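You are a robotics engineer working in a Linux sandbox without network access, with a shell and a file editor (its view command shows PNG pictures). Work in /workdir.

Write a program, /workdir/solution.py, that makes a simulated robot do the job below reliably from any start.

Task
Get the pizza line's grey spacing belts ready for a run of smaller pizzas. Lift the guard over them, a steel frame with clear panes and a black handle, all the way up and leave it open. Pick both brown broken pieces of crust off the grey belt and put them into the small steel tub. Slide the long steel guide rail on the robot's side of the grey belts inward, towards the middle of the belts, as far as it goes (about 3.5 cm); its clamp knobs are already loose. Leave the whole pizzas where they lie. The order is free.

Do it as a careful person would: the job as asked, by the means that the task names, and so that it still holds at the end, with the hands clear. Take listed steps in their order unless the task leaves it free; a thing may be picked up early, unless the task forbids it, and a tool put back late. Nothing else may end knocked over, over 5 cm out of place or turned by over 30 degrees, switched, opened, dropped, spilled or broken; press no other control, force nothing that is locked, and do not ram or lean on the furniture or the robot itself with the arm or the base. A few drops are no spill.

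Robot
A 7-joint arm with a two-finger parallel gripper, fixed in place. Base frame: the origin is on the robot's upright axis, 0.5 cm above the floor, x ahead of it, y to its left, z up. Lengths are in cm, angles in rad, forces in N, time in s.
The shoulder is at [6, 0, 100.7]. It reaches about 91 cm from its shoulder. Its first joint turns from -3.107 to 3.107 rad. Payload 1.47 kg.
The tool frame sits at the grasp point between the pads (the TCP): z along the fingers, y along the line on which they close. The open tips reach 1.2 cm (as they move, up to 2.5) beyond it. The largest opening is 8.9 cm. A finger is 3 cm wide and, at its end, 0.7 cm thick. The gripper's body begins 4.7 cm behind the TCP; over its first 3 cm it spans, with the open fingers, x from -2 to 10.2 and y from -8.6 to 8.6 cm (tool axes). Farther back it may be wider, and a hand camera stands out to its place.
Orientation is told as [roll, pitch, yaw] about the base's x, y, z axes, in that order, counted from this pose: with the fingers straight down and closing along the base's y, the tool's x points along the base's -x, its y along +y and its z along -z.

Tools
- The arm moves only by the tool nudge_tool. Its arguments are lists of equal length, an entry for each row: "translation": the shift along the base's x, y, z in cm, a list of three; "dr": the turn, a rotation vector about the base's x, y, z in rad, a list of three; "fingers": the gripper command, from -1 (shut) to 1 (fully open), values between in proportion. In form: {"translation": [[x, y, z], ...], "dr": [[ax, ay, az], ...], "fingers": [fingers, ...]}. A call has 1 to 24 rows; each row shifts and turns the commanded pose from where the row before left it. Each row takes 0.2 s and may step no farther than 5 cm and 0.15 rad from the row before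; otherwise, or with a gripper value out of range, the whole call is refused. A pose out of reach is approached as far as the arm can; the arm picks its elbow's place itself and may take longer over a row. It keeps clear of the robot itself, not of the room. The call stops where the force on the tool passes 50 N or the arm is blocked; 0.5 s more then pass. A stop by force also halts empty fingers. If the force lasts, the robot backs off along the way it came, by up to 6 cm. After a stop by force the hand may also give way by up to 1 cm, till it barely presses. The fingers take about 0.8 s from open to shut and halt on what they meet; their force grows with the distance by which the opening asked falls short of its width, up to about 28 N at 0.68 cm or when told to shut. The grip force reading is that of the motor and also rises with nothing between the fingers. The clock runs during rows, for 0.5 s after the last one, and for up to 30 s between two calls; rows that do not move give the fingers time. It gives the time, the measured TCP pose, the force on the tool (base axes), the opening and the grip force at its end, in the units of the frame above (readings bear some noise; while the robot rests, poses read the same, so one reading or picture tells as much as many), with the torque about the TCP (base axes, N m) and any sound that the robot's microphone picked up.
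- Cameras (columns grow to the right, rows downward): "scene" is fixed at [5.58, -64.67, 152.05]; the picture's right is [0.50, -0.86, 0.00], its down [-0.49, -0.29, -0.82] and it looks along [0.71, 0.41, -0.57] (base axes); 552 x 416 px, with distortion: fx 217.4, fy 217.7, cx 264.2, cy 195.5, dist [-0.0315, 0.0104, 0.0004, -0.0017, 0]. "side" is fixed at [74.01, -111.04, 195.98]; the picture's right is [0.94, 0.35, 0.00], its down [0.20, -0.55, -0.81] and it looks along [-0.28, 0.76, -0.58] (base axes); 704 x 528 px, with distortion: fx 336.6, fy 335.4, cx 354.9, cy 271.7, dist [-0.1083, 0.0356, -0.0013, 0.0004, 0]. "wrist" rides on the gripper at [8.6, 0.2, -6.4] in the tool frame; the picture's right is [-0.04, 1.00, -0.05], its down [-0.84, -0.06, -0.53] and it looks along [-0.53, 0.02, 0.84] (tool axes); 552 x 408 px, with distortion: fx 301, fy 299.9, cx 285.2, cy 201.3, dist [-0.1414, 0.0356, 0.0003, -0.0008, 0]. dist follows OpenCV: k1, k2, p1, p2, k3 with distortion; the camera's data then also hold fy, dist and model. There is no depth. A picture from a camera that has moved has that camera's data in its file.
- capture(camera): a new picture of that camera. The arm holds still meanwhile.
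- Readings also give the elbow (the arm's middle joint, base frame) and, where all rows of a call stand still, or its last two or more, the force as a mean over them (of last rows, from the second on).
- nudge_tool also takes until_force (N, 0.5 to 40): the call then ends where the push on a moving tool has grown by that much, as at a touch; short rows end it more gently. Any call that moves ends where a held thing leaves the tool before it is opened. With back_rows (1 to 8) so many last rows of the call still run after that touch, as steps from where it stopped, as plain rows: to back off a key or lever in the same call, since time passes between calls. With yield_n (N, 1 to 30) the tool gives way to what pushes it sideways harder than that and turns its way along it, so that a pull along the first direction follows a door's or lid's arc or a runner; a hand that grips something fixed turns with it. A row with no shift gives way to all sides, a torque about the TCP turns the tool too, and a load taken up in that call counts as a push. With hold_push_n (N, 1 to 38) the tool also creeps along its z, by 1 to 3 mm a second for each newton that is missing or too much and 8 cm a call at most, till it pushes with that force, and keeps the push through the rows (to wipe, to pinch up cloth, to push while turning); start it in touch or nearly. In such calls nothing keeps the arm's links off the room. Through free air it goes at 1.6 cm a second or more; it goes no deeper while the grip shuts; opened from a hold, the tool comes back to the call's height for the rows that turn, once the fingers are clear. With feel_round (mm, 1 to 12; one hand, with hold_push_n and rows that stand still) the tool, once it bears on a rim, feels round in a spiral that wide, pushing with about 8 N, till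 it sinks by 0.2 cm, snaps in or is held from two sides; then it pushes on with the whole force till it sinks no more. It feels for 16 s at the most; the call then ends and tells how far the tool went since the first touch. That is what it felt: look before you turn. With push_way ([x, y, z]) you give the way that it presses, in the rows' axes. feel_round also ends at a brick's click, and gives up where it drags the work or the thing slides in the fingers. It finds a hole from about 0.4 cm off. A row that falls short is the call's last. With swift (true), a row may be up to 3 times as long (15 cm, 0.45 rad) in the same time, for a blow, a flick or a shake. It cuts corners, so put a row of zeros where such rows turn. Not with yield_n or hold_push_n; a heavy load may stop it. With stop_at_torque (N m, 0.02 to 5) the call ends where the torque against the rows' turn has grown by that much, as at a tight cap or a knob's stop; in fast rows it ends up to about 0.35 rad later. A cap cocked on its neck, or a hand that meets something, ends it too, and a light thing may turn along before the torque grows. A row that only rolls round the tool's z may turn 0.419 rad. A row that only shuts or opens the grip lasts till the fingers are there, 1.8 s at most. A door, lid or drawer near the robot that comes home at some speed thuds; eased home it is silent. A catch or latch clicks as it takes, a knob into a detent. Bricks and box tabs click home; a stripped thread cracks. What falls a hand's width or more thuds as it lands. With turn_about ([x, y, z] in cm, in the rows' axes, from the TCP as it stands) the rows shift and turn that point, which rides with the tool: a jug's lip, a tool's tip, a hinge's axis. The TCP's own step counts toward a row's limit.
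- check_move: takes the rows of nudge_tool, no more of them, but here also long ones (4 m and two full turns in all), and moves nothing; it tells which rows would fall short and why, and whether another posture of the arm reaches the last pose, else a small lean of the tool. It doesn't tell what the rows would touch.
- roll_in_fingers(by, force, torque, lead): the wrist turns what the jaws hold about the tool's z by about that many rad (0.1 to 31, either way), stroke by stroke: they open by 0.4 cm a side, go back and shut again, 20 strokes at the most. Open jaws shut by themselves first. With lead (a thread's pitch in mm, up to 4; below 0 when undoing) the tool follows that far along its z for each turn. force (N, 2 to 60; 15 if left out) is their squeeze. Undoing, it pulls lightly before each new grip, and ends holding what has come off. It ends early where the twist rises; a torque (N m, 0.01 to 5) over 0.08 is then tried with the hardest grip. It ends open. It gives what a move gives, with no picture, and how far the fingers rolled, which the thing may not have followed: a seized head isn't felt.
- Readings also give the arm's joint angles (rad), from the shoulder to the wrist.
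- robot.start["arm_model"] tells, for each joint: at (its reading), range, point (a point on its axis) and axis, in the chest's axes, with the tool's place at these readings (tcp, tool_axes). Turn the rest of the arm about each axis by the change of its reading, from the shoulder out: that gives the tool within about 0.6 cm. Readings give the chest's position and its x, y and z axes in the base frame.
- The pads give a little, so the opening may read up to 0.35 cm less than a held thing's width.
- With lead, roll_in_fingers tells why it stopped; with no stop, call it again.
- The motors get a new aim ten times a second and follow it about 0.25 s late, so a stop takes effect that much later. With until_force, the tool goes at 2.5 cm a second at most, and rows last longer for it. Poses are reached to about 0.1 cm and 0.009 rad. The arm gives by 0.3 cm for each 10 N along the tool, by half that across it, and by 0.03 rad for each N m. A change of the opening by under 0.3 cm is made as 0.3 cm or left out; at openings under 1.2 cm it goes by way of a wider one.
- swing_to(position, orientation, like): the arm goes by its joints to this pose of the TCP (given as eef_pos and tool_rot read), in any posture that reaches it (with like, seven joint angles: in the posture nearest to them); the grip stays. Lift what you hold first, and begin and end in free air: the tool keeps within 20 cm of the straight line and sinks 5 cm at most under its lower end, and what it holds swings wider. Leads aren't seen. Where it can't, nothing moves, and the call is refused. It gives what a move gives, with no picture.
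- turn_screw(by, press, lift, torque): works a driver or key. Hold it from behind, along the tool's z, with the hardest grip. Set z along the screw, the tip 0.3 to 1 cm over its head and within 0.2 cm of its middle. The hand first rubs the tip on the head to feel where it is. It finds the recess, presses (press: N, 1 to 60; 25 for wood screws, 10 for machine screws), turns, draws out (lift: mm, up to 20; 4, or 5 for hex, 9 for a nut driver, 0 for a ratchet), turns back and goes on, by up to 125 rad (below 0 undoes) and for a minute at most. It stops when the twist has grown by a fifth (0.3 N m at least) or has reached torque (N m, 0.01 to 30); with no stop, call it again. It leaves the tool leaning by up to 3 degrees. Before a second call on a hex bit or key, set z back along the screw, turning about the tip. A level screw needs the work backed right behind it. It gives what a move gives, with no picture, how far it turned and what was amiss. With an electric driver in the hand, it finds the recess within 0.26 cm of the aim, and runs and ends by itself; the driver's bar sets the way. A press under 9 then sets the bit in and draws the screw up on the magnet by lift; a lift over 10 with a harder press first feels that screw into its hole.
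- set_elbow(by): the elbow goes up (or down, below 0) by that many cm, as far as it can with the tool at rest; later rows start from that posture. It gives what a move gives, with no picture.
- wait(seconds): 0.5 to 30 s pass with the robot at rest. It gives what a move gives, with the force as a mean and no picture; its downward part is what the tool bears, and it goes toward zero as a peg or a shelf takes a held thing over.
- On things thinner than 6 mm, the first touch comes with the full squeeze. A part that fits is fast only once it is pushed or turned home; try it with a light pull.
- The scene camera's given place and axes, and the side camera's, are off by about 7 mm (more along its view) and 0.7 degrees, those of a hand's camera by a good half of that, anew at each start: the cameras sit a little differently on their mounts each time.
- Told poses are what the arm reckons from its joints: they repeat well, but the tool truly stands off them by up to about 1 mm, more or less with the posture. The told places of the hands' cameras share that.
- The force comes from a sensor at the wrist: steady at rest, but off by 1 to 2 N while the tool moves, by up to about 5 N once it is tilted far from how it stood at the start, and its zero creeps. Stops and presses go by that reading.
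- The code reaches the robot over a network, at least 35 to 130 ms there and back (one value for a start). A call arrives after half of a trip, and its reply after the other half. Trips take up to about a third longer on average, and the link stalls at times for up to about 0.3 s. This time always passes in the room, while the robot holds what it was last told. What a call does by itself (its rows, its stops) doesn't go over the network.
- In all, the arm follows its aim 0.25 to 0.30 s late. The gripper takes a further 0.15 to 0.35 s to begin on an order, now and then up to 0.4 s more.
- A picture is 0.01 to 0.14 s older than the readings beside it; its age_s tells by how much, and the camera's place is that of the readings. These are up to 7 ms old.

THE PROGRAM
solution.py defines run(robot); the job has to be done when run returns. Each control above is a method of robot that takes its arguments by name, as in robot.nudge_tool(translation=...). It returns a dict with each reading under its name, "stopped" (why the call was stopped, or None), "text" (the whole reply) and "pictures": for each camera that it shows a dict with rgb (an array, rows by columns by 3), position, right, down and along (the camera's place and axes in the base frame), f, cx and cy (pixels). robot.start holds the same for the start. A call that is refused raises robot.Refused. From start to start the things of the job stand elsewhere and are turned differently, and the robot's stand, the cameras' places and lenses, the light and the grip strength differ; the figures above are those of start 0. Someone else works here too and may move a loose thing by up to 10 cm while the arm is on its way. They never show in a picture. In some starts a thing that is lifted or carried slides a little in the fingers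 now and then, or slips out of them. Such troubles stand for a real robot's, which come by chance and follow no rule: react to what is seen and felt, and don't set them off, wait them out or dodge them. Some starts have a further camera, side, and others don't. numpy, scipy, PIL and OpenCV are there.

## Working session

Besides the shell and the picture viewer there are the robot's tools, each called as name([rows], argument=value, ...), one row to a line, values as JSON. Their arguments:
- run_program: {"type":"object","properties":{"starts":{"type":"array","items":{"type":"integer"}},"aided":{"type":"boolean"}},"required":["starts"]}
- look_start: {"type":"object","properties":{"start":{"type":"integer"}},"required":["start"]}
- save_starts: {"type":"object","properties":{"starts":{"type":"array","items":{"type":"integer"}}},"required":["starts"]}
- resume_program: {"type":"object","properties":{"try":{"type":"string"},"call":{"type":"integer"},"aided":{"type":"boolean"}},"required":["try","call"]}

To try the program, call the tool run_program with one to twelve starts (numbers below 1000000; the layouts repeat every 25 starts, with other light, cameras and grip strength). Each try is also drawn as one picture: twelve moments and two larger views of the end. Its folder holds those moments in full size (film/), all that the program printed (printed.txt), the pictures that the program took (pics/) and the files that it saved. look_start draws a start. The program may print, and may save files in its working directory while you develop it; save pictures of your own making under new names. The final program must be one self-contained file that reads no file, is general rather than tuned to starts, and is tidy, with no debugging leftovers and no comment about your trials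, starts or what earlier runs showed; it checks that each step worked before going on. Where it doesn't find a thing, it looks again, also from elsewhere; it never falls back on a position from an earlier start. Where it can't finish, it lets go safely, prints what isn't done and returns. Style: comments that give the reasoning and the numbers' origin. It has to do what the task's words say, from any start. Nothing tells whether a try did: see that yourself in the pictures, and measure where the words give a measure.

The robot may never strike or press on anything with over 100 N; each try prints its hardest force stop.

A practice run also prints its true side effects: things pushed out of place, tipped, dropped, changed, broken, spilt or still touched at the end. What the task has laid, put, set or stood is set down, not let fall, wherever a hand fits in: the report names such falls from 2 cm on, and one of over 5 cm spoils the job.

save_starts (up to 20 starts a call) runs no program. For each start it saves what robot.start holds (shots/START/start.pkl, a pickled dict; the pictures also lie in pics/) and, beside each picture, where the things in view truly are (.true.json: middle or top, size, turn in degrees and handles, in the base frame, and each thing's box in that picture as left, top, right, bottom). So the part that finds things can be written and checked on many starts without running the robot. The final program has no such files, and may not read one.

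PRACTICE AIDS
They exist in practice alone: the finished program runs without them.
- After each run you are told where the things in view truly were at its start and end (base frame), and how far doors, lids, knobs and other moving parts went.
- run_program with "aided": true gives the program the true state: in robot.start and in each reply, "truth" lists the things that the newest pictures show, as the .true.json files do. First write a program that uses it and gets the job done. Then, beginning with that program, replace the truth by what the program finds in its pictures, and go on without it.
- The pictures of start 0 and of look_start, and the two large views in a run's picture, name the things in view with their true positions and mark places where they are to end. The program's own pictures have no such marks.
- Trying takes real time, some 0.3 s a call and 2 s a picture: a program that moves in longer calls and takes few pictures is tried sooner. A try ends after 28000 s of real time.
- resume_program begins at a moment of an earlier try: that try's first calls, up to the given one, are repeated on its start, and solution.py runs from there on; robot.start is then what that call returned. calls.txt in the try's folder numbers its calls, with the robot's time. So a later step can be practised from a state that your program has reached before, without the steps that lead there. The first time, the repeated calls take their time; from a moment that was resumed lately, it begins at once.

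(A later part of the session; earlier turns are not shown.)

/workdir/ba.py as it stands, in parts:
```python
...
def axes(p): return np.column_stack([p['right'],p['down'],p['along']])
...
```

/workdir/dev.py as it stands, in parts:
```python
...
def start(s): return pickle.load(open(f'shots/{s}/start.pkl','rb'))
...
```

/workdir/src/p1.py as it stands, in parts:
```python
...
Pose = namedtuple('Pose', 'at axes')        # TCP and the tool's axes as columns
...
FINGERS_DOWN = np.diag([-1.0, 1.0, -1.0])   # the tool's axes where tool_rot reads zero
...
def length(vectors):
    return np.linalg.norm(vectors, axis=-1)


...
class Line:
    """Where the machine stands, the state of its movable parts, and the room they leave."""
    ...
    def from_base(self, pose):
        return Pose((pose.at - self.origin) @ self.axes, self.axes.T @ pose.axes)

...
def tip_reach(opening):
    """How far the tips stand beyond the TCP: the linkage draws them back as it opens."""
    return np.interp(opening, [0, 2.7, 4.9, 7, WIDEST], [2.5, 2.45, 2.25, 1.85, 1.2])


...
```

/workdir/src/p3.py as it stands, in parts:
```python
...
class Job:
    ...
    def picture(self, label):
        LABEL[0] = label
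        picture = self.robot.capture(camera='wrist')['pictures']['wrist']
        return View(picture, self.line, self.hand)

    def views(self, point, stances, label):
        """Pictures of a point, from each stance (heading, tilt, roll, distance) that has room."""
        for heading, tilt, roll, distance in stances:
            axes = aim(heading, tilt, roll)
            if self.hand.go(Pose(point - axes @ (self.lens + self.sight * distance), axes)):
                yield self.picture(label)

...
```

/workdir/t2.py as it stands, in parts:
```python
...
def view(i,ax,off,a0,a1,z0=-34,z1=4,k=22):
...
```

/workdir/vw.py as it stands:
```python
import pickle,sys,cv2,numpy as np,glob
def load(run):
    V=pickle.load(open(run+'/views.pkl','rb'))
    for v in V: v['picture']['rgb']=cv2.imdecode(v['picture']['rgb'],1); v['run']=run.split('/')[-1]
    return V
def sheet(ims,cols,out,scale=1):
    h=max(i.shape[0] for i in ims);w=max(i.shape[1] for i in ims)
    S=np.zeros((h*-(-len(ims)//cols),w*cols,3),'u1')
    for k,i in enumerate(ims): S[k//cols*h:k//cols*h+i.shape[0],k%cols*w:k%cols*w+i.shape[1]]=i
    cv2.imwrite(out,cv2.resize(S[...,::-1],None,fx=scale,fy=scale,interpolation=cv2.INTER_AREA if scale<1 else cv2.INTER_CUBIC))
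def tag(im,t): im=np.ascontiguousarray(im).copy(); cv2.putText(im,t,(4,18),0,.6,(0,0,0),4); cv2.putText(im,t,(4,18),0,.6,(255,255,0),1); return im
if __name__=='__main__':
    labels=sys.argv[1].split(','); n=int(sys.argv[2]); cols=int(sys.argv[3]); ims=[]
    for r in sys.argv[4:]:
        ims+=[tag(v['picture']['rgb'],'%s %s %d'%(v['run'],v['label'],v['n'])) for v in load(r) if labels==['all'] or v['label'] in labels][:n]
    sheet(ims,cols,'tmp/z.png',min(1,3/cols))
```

View /workdir/tmp/z.png

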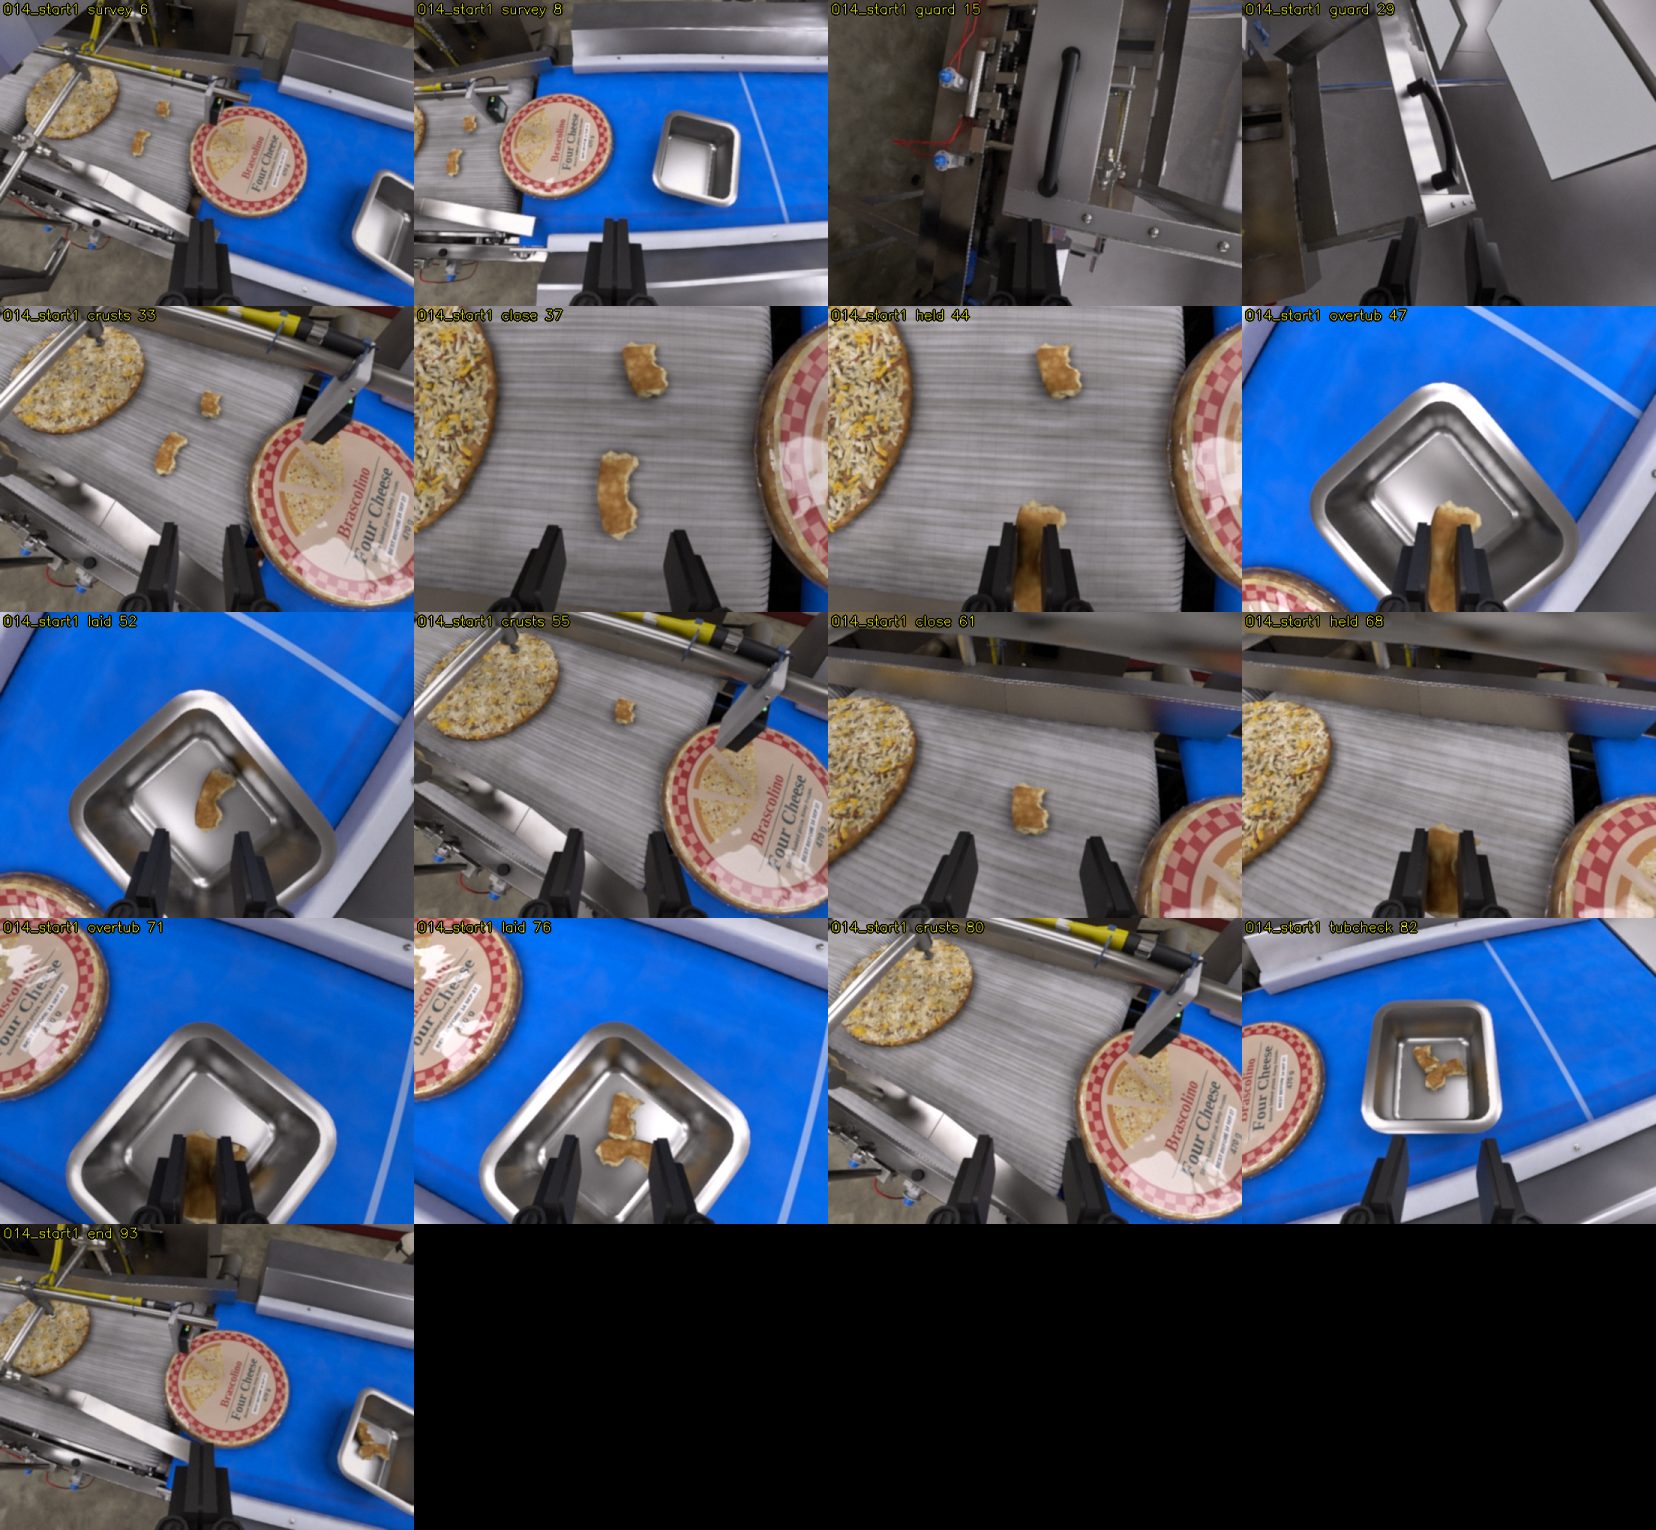

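```bash
cd /workdir && cat > t11.py <<'E'
from vw import *; from dev import start
sheet([tag(start(s)['pictures']['scene']['rgb'],'%d %s'%(s,'side' in start(s)['pictures'])) for s in range(25)],5,'tmp/z.png',0.68)
E
python3 t11.py
```

```text
(no output)
```

View /workdir/tmp/z.png

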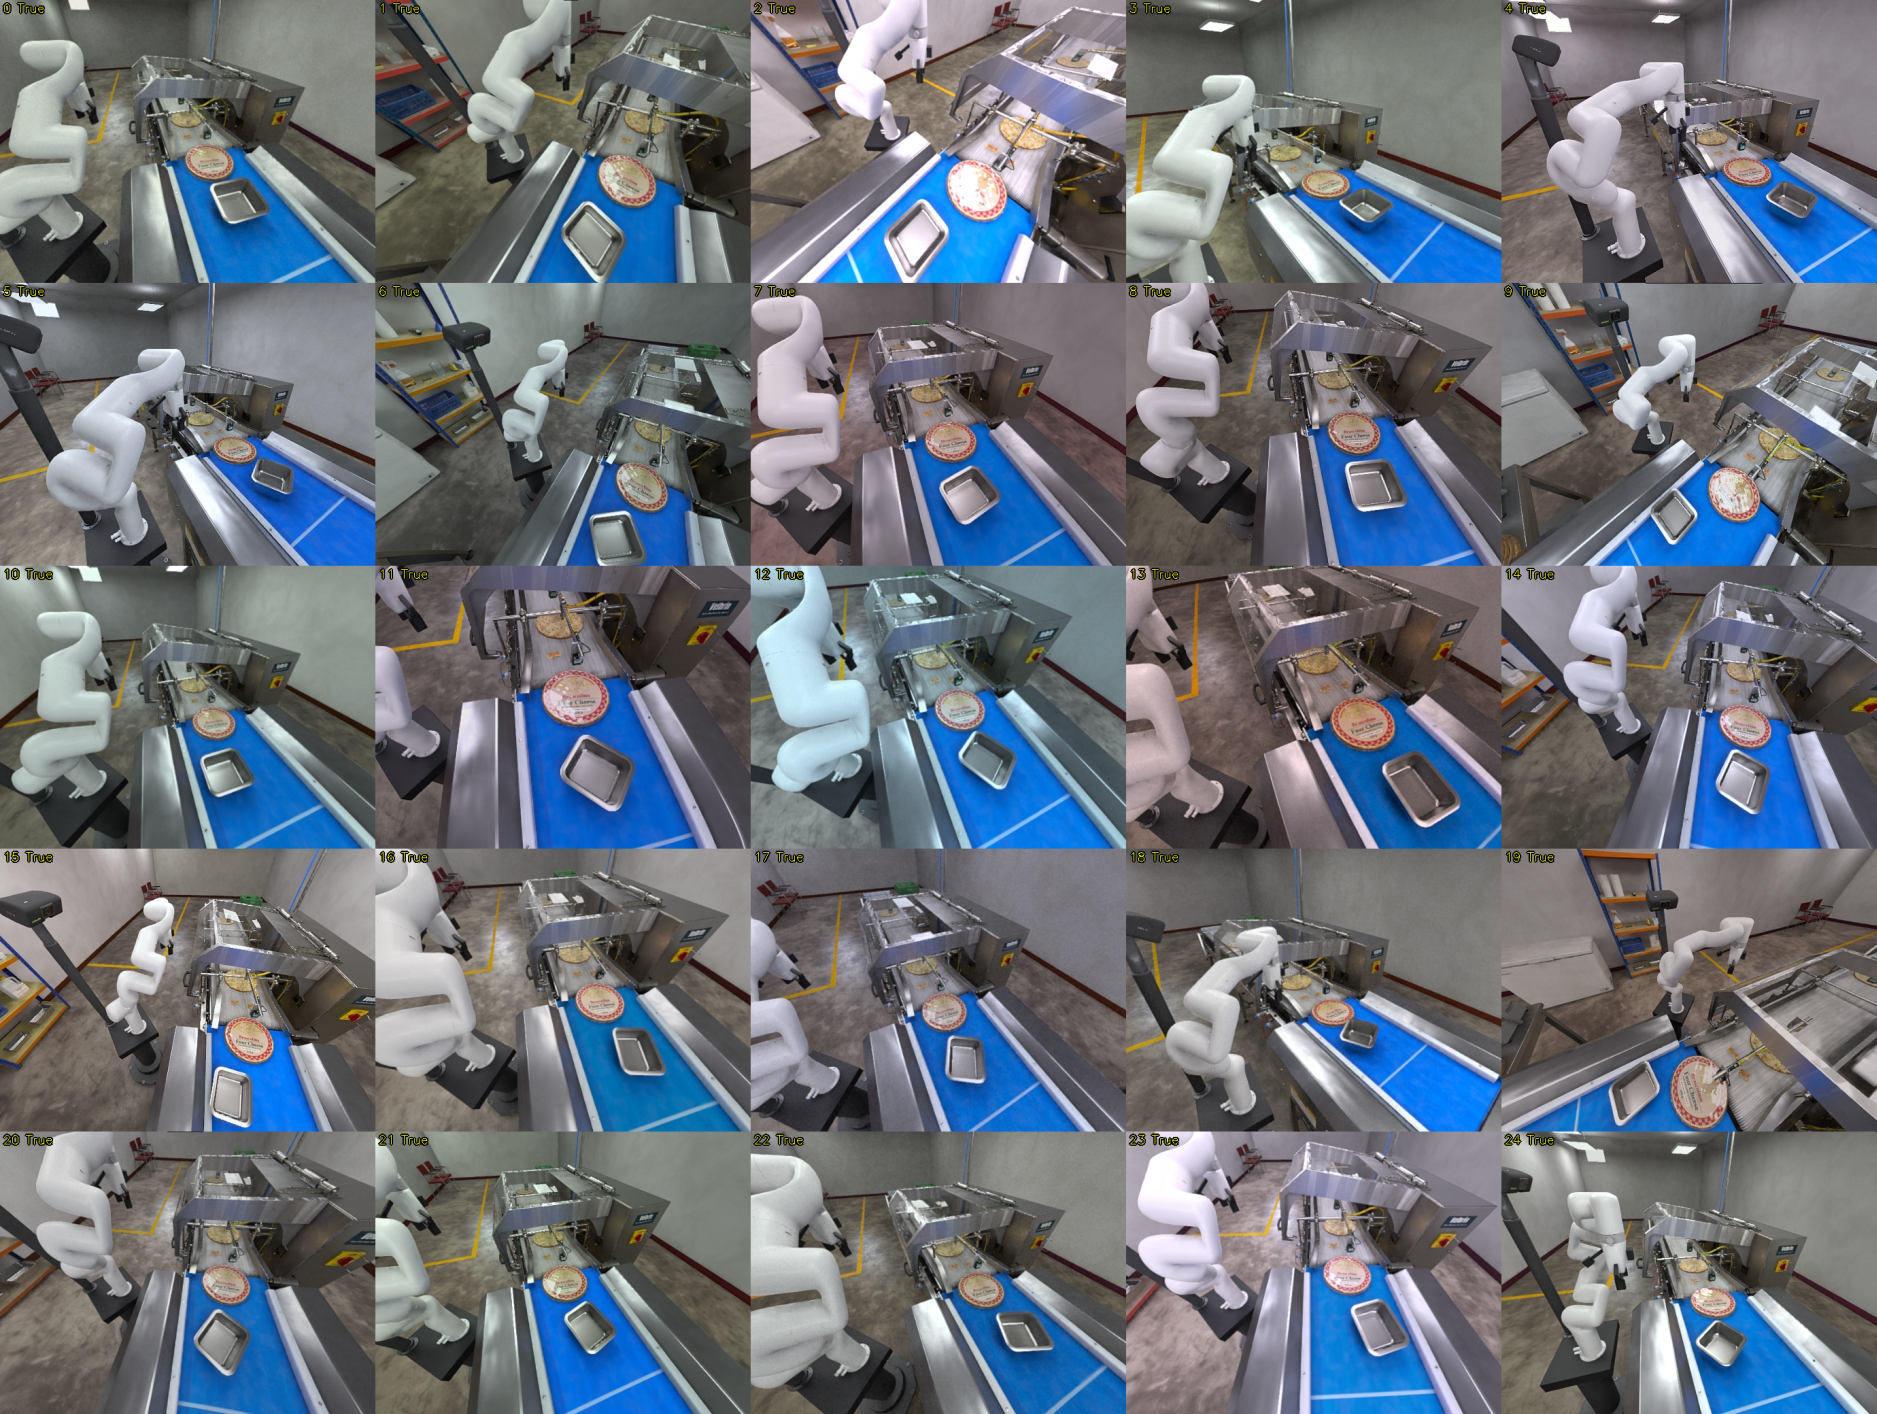

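```bash
cd /workdir && cat > t12.py <<'E'
from vw import *
ims=[]
for r in ['013_start0','013_start18','014_start2','014_start3','014_start4','014_start6','014_start32','014_start38','014_start44']:
    V=load('runs/'+r)
    for lab,k in (('survey',0),('survey',1),('guard',0),('guard',1),('crusts',0),('overtub',0)):
        v=[v for v in V if v['label']==lab][k]; ims.append(tag(v['picture']['rgb'],r+' '+lab))
sheet(ims,6,'tmp/z.png',0.56)
E
python3 t12.py
```

```text
(no output)
```

View /workdir/tmp/z.png

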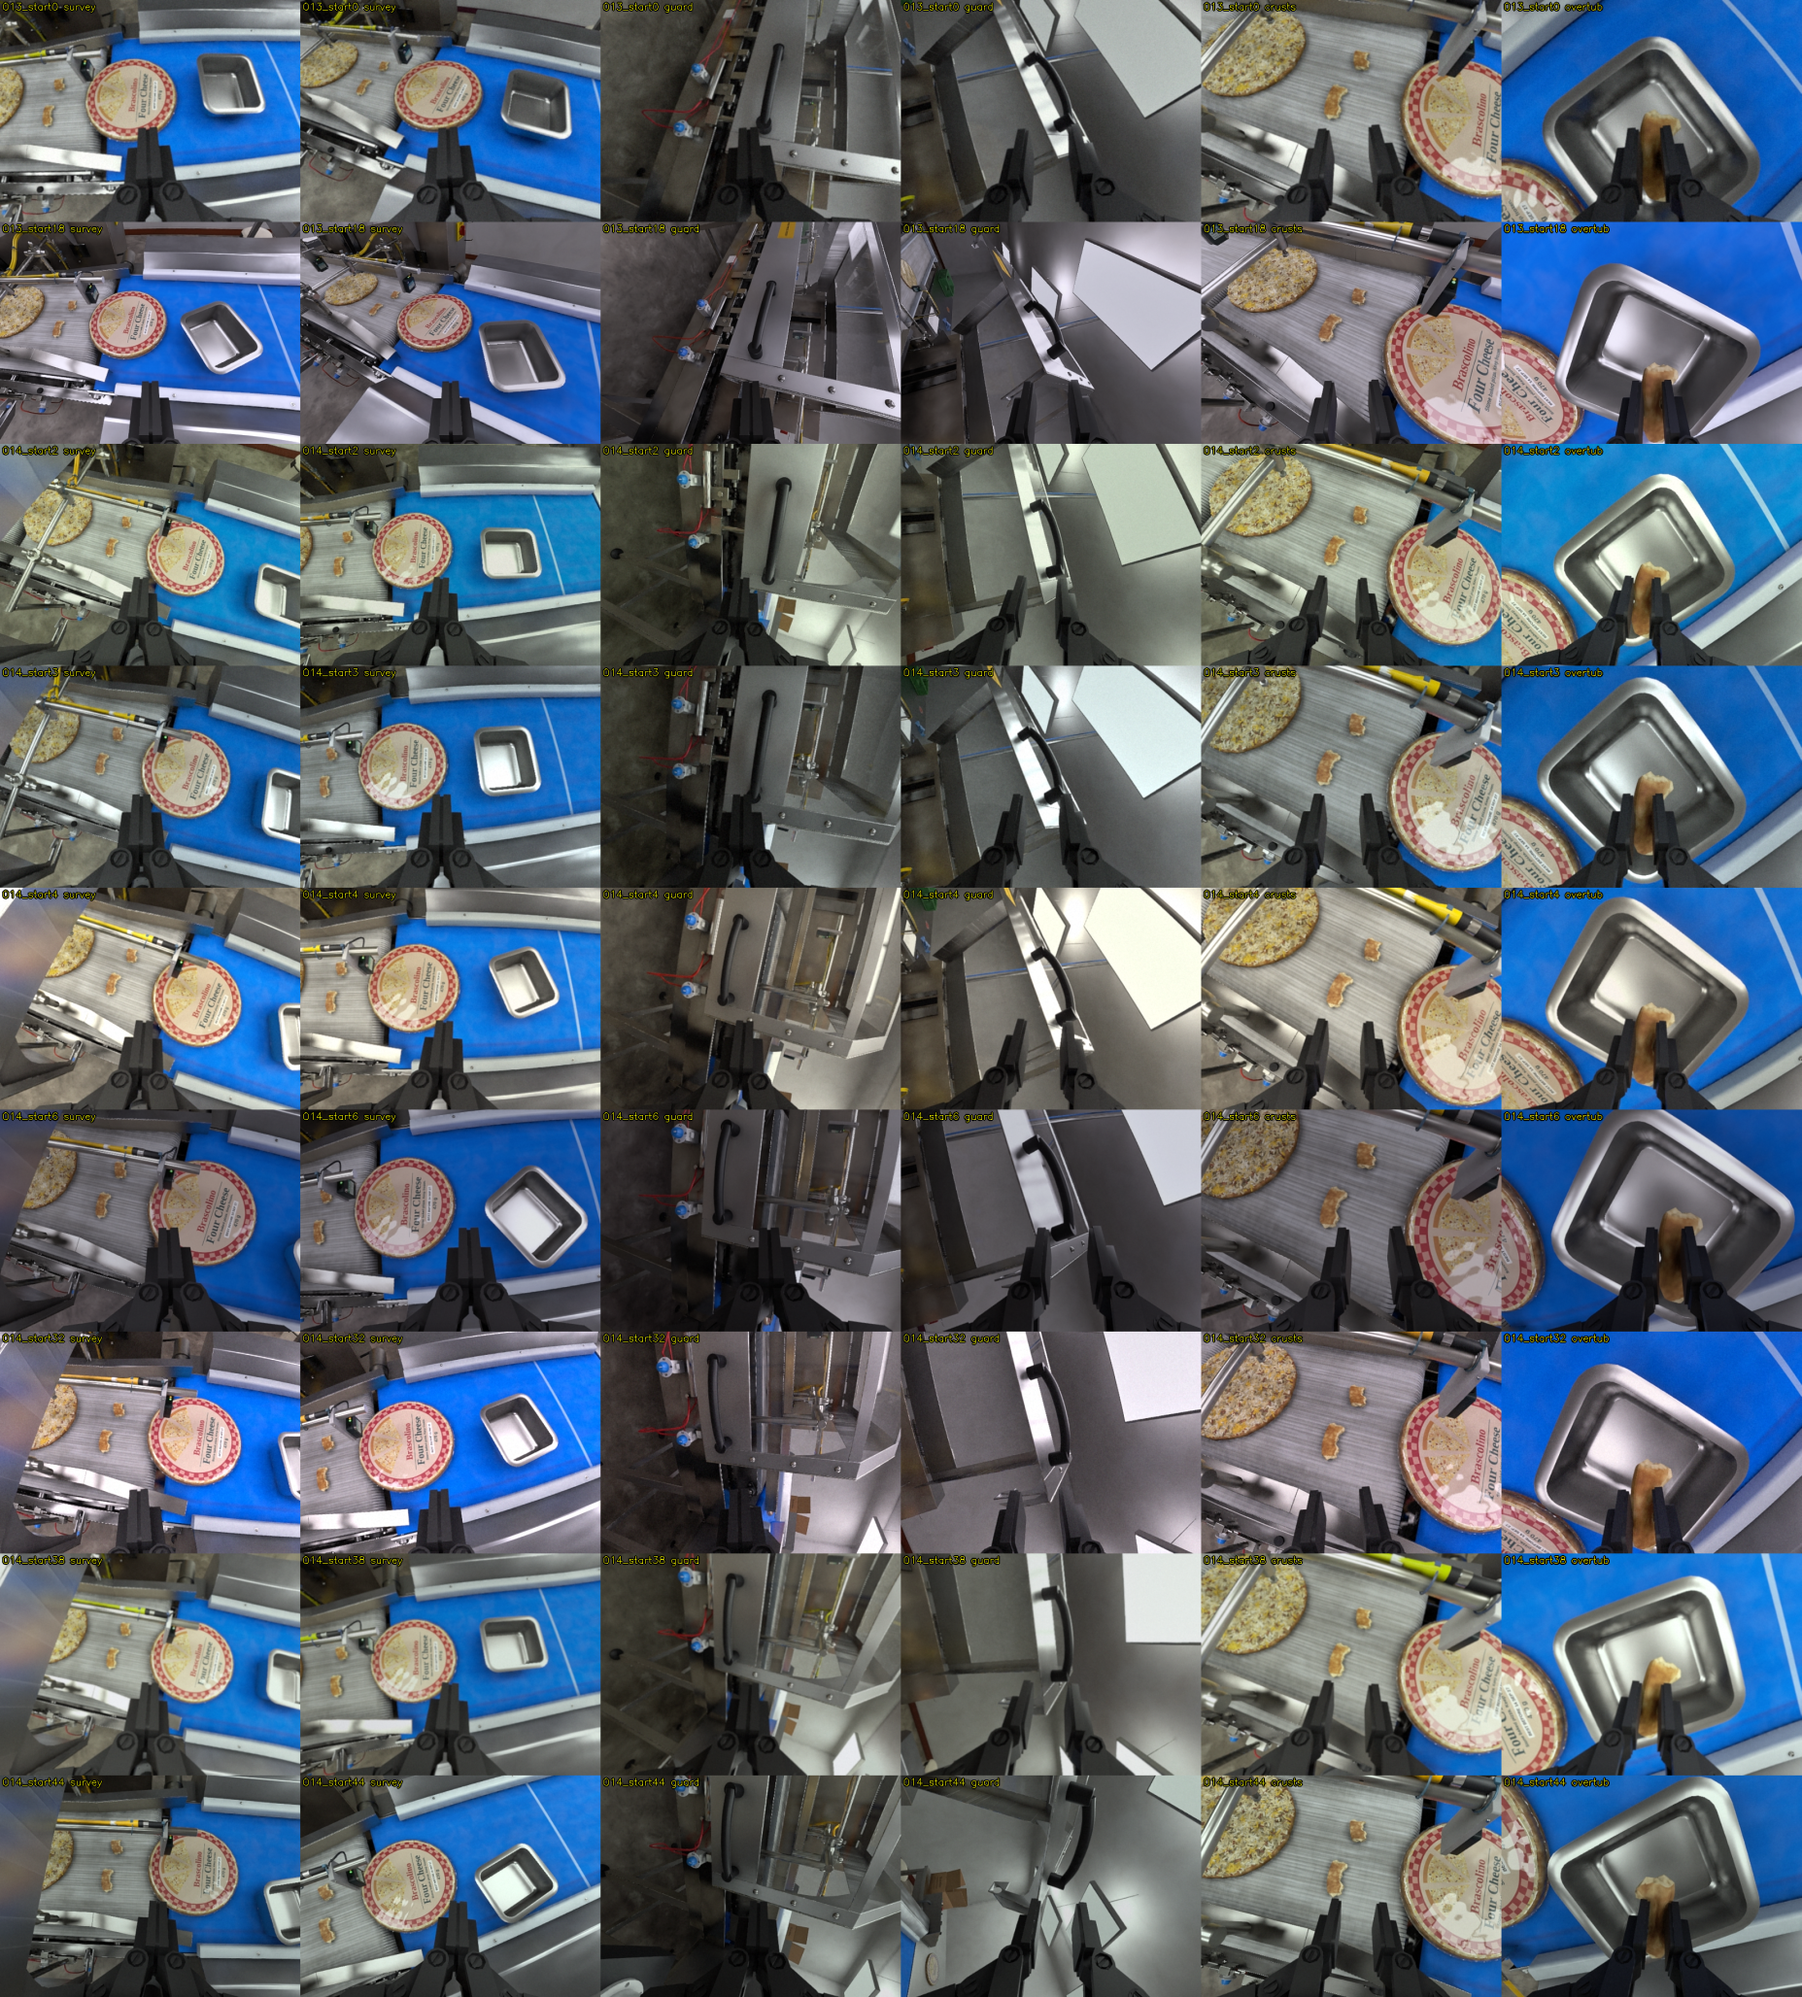

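```bash
cd /workdir && cat > src/p2.py <<'E'


# -------------------------------------------------------------------------------------- seeing

class View:
    """A picture with its camera, in the line's frame."""

    def __init__(self, picture, line, hand=None):
        self.line = line
        self.rgb = cv2.GaussianBlur(np.asarray(picture['rgb'], np.float32), (0, 0), 0.8)
        self.in_base = Pose(np.array(picture['position']),
                            np.array([picture[axis] for axis in ('right', 'down', 'along')]).T)
        self.matrix = np.array([[picture['f'], 0, picture['cx']],
                                [0, picture.get('fy', picture['f']), picture['cy']], [0, 0, 1.0]])
        self.distortion = np.array(picture.get('dist', np.zeros(5)), float)
        self.free = np.zeros(self.rgb.shape[:2], np.uint8)      # where the room is to be seen
        self.free[2:-2, 2:-2] = 1
        if hand:
            self.cover_fingers(hand.pose, hand.opening)
        red, green, blue = np.moveaxis(self.rgb, -1, 0)
        # Ratios do not change with brightness; the 30 keeps the grain of dark places out of them.
        self.warmth = (red - blue) / (red + blue + 30)
        self.blue = (self.warmth < -0.35) & (self.free > 0)

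    @property
    def pose(self):
        return self.line.from_base(self.in_base)

    def cover_fingers(self, tool, opening):
        for side in (-1, 1):
            for z_span, outer in (((tip_reach(opening) + 0.3, -2), (1.1, 1.9)), ((-1.2, -6), (2.5, 8))):
                corners = np.array([(x, side * (opening / 2 + y), z) for x in (-1.9, 1.9)
                                    for z, thick in zip(z_span, outer) for y in (-0.4, thick)])
                outline = cv2.convexHull(np.int32(self.pixels(tool.at + corners @ tool.axes.T)))
                cv2.fillConvexPoly(self.free, outline, 0)

    def pixels(self, points):
        """Where points show; those behind the camera or far aside land outside the picture."""
        local = (points - self.pose.at) @ self.pose.axes
        local[..., 2] = np.maximum(local[..., 2], length(local[..., :2]) / 2.5)
        x, y = np.moveaxis(local[..., :2] / local[..., 2:], -1, 0)
        k1, k2, p1, p2, k3 = self.distortion
        r2 = x * x + y * y
        gain = 1 + r2 * (k1 + r2 * (k2 + r2 * k3)) + 2 * (p2 * x + p1 * y)
        return np.stack([x * gain + p2 * r2, y * gain + p1 * r2, x * 0 + 1], axis=-1) @ self.matrix[:2].T

    def rays(self, mask):
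        """Directions, in the base frame, of the pixels of a mask."""
        pixels = np.argwhere(mask)[:, None, ::-1].astype(float)
        if not len(pixels):
            return np.zeros((0, 3))
        flat = cv2.undistortPointsIter(pixels, self.matrix, self.distortion, None, None,
                                       (cv2.TERM_CRITERIA_COUNT, 30, 0))[:, 0]
        return np.c_[flat, np.ones(len(flat))] @ self.in_base.axes.T

    def sample(self, image, points):
        """The image's values at points; NaN where they are out of sight."""
        where = np.moveaxis(self.pixels(points), -1, 0)[::-1]
        return ndimage.map_coordinates(np.where(self.free, image, np.nan), where, order=1, cval=np.nan)
E
cat > vis.py <<'E'
from dev import start,things
import types,glob
from vw import *
exec(''.join(open('src/%s.py'%n).read() for n in ('p1','p2','devhook')))
RUNS=sorted(r for r in glob.glob('runs/*') if r>='runs/013' and glob.glob(r+'/views.pkl'))
def fakehand(v,line):
    r=v['reading']; axes=Rotation.from_euler('xyz',r['tool_rot']).as_matrix()@FINGERS_DOWN
    return types.SimpleNamespace(pose=line.from_base(Pose(np.array(r['eef_pos']),axes)),opening=r['gripper_width'])
def mkview(v,line=None):
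    line=line or Line(v['place']); return View(v['picture'],line,fakehand(v,line) if v['camera']=='wrist' else None)
def get(v,n): return [t for t in v['truth'] if n in t['name']]
def show(view,mask=None,col=(255,0,255)):
    im=view.rgb.astype('u1').copy()
    e=view.free.astype(bool)^ndimage.binary_erosion(view.free); im[e]=(0,255,0)
    if mask is not None: im[mask]=col
    return im
E
cat > t13.py <<'E'
from vis import *
import matplotlib; matplotlib.use('Agg'); import matplotlib.pyplot as plt
E
python3 -c "import matplotlib" ; cat > t13.py <<'E'
from vis import *
ims=[]
for r in ['013_start18','014_start2','014_start6','014_start38']:
    V=load('runs/'+r)
    for lab,k in (('survey',1),('crusts',0),('overtub',0)):
        v=[v for v in V if v['label']==lab][k]; w=mkview(v)
        ims.append(show(w,w.blue^ndimage.binary_erosion(w.blue)))
        print(r,lab,np.percentile(w.warmth[w.blue],[5,50,95]).round(2),np.median(w.warmth[~w.blue]).round(2))
sheet(ims,3,'tmp/z.png',1)
E
python3 t13.py
```

```text
013_start18 survey [-0.8  -0.71 -0.56] -0.01
013_start18 crusts [-0.79 -0.75 -0.44] 0.0
013_start18 overtub [-0.8  -0.72 -0.63] -0.01
014_start2 survey [-0.82 -0.71 -0.54] 0.01
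014_start2 crusts [-0.82 -0.72 -0.47] 0.03
014_start2 overtub [-0.83 -0.74 -0.61] 0.02
014_start6 survey [-0.82 -0.74 -0.57] -0.01
014_start6 crusts [-0.79 -0.58 -0.36] -0.0
014_start6 overtub [-0.8  -0.73 -0.64] -0.01
014_start38 survey [-0.82 -0.71 -0.54] 0.01
014_start38 crusts [-0.82 -0.74 -0.45] 0.03
014_start38 overtub [-0.84 -0.73 -0.61] 0.02Traceback (most recent call last):
  File "<string>", line 1, in <module>
    import matplotlib
ModuleNotFoundError: No module named 'matplotlib'
```

View /workdir/tmp/z.png

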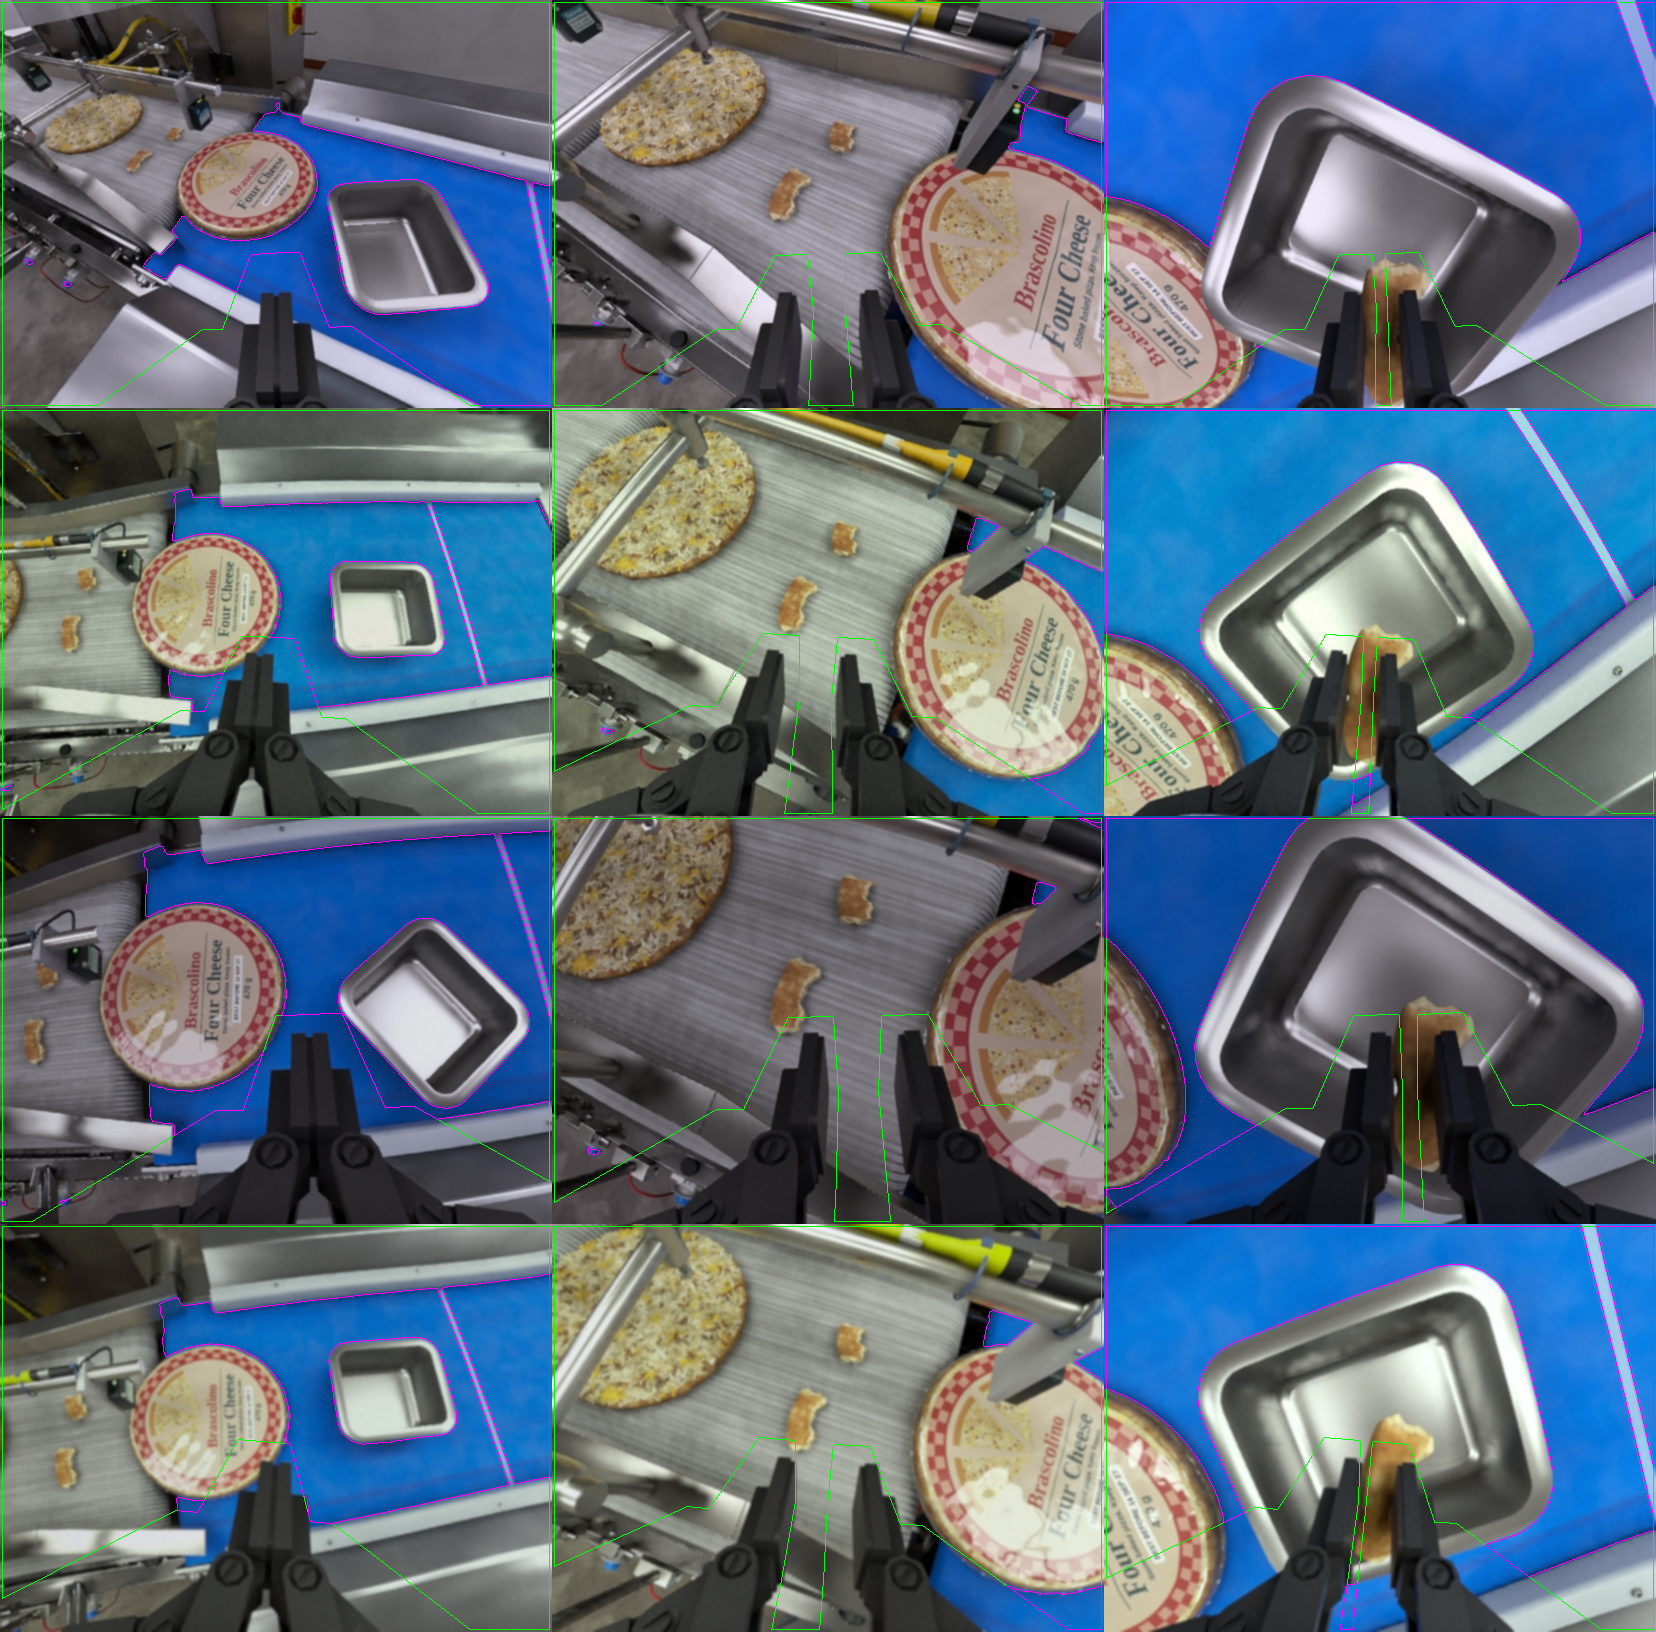

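```bash
cd /workdir && cat > t14.py <<'E'
from vis import *
ims=[]
for s in (0,2,6,9,13,18,19,21,23):
    d=start(s); line=Line([0,0,0,0]); v=dict(reading=d); h=fakehand(v,line); w=View(d['pictures']['wrist'],line)
    im=cv2.resize((255*(d['pictures']['wrist']['rgb']/255)**0.6).astype('u1'),None,fx=1,fy=1)
    o=h.opening; t=tip_reach(o)
    for sd in (-1,1):
        P=np.array([(1.5,sd*(o/2+.7),t-2),(1.5,sd*(o/2+.7),t),(1.5,sd*o/2,t),(-1.5,sd*o/2,t),(-1.5,sd*o/2,t-2)])
        cv2.polylines(im,[np.int32(w.pixels(h.pose.at+P@h.pose.axes.T).round())],False,(0,255,0))
    ims.append(tag(im,'%d %.2f'%(s,o)))
sheet(ims,3,'tmp/z.png',1)
E
python3 t14.py
```

```text
(no output)
```

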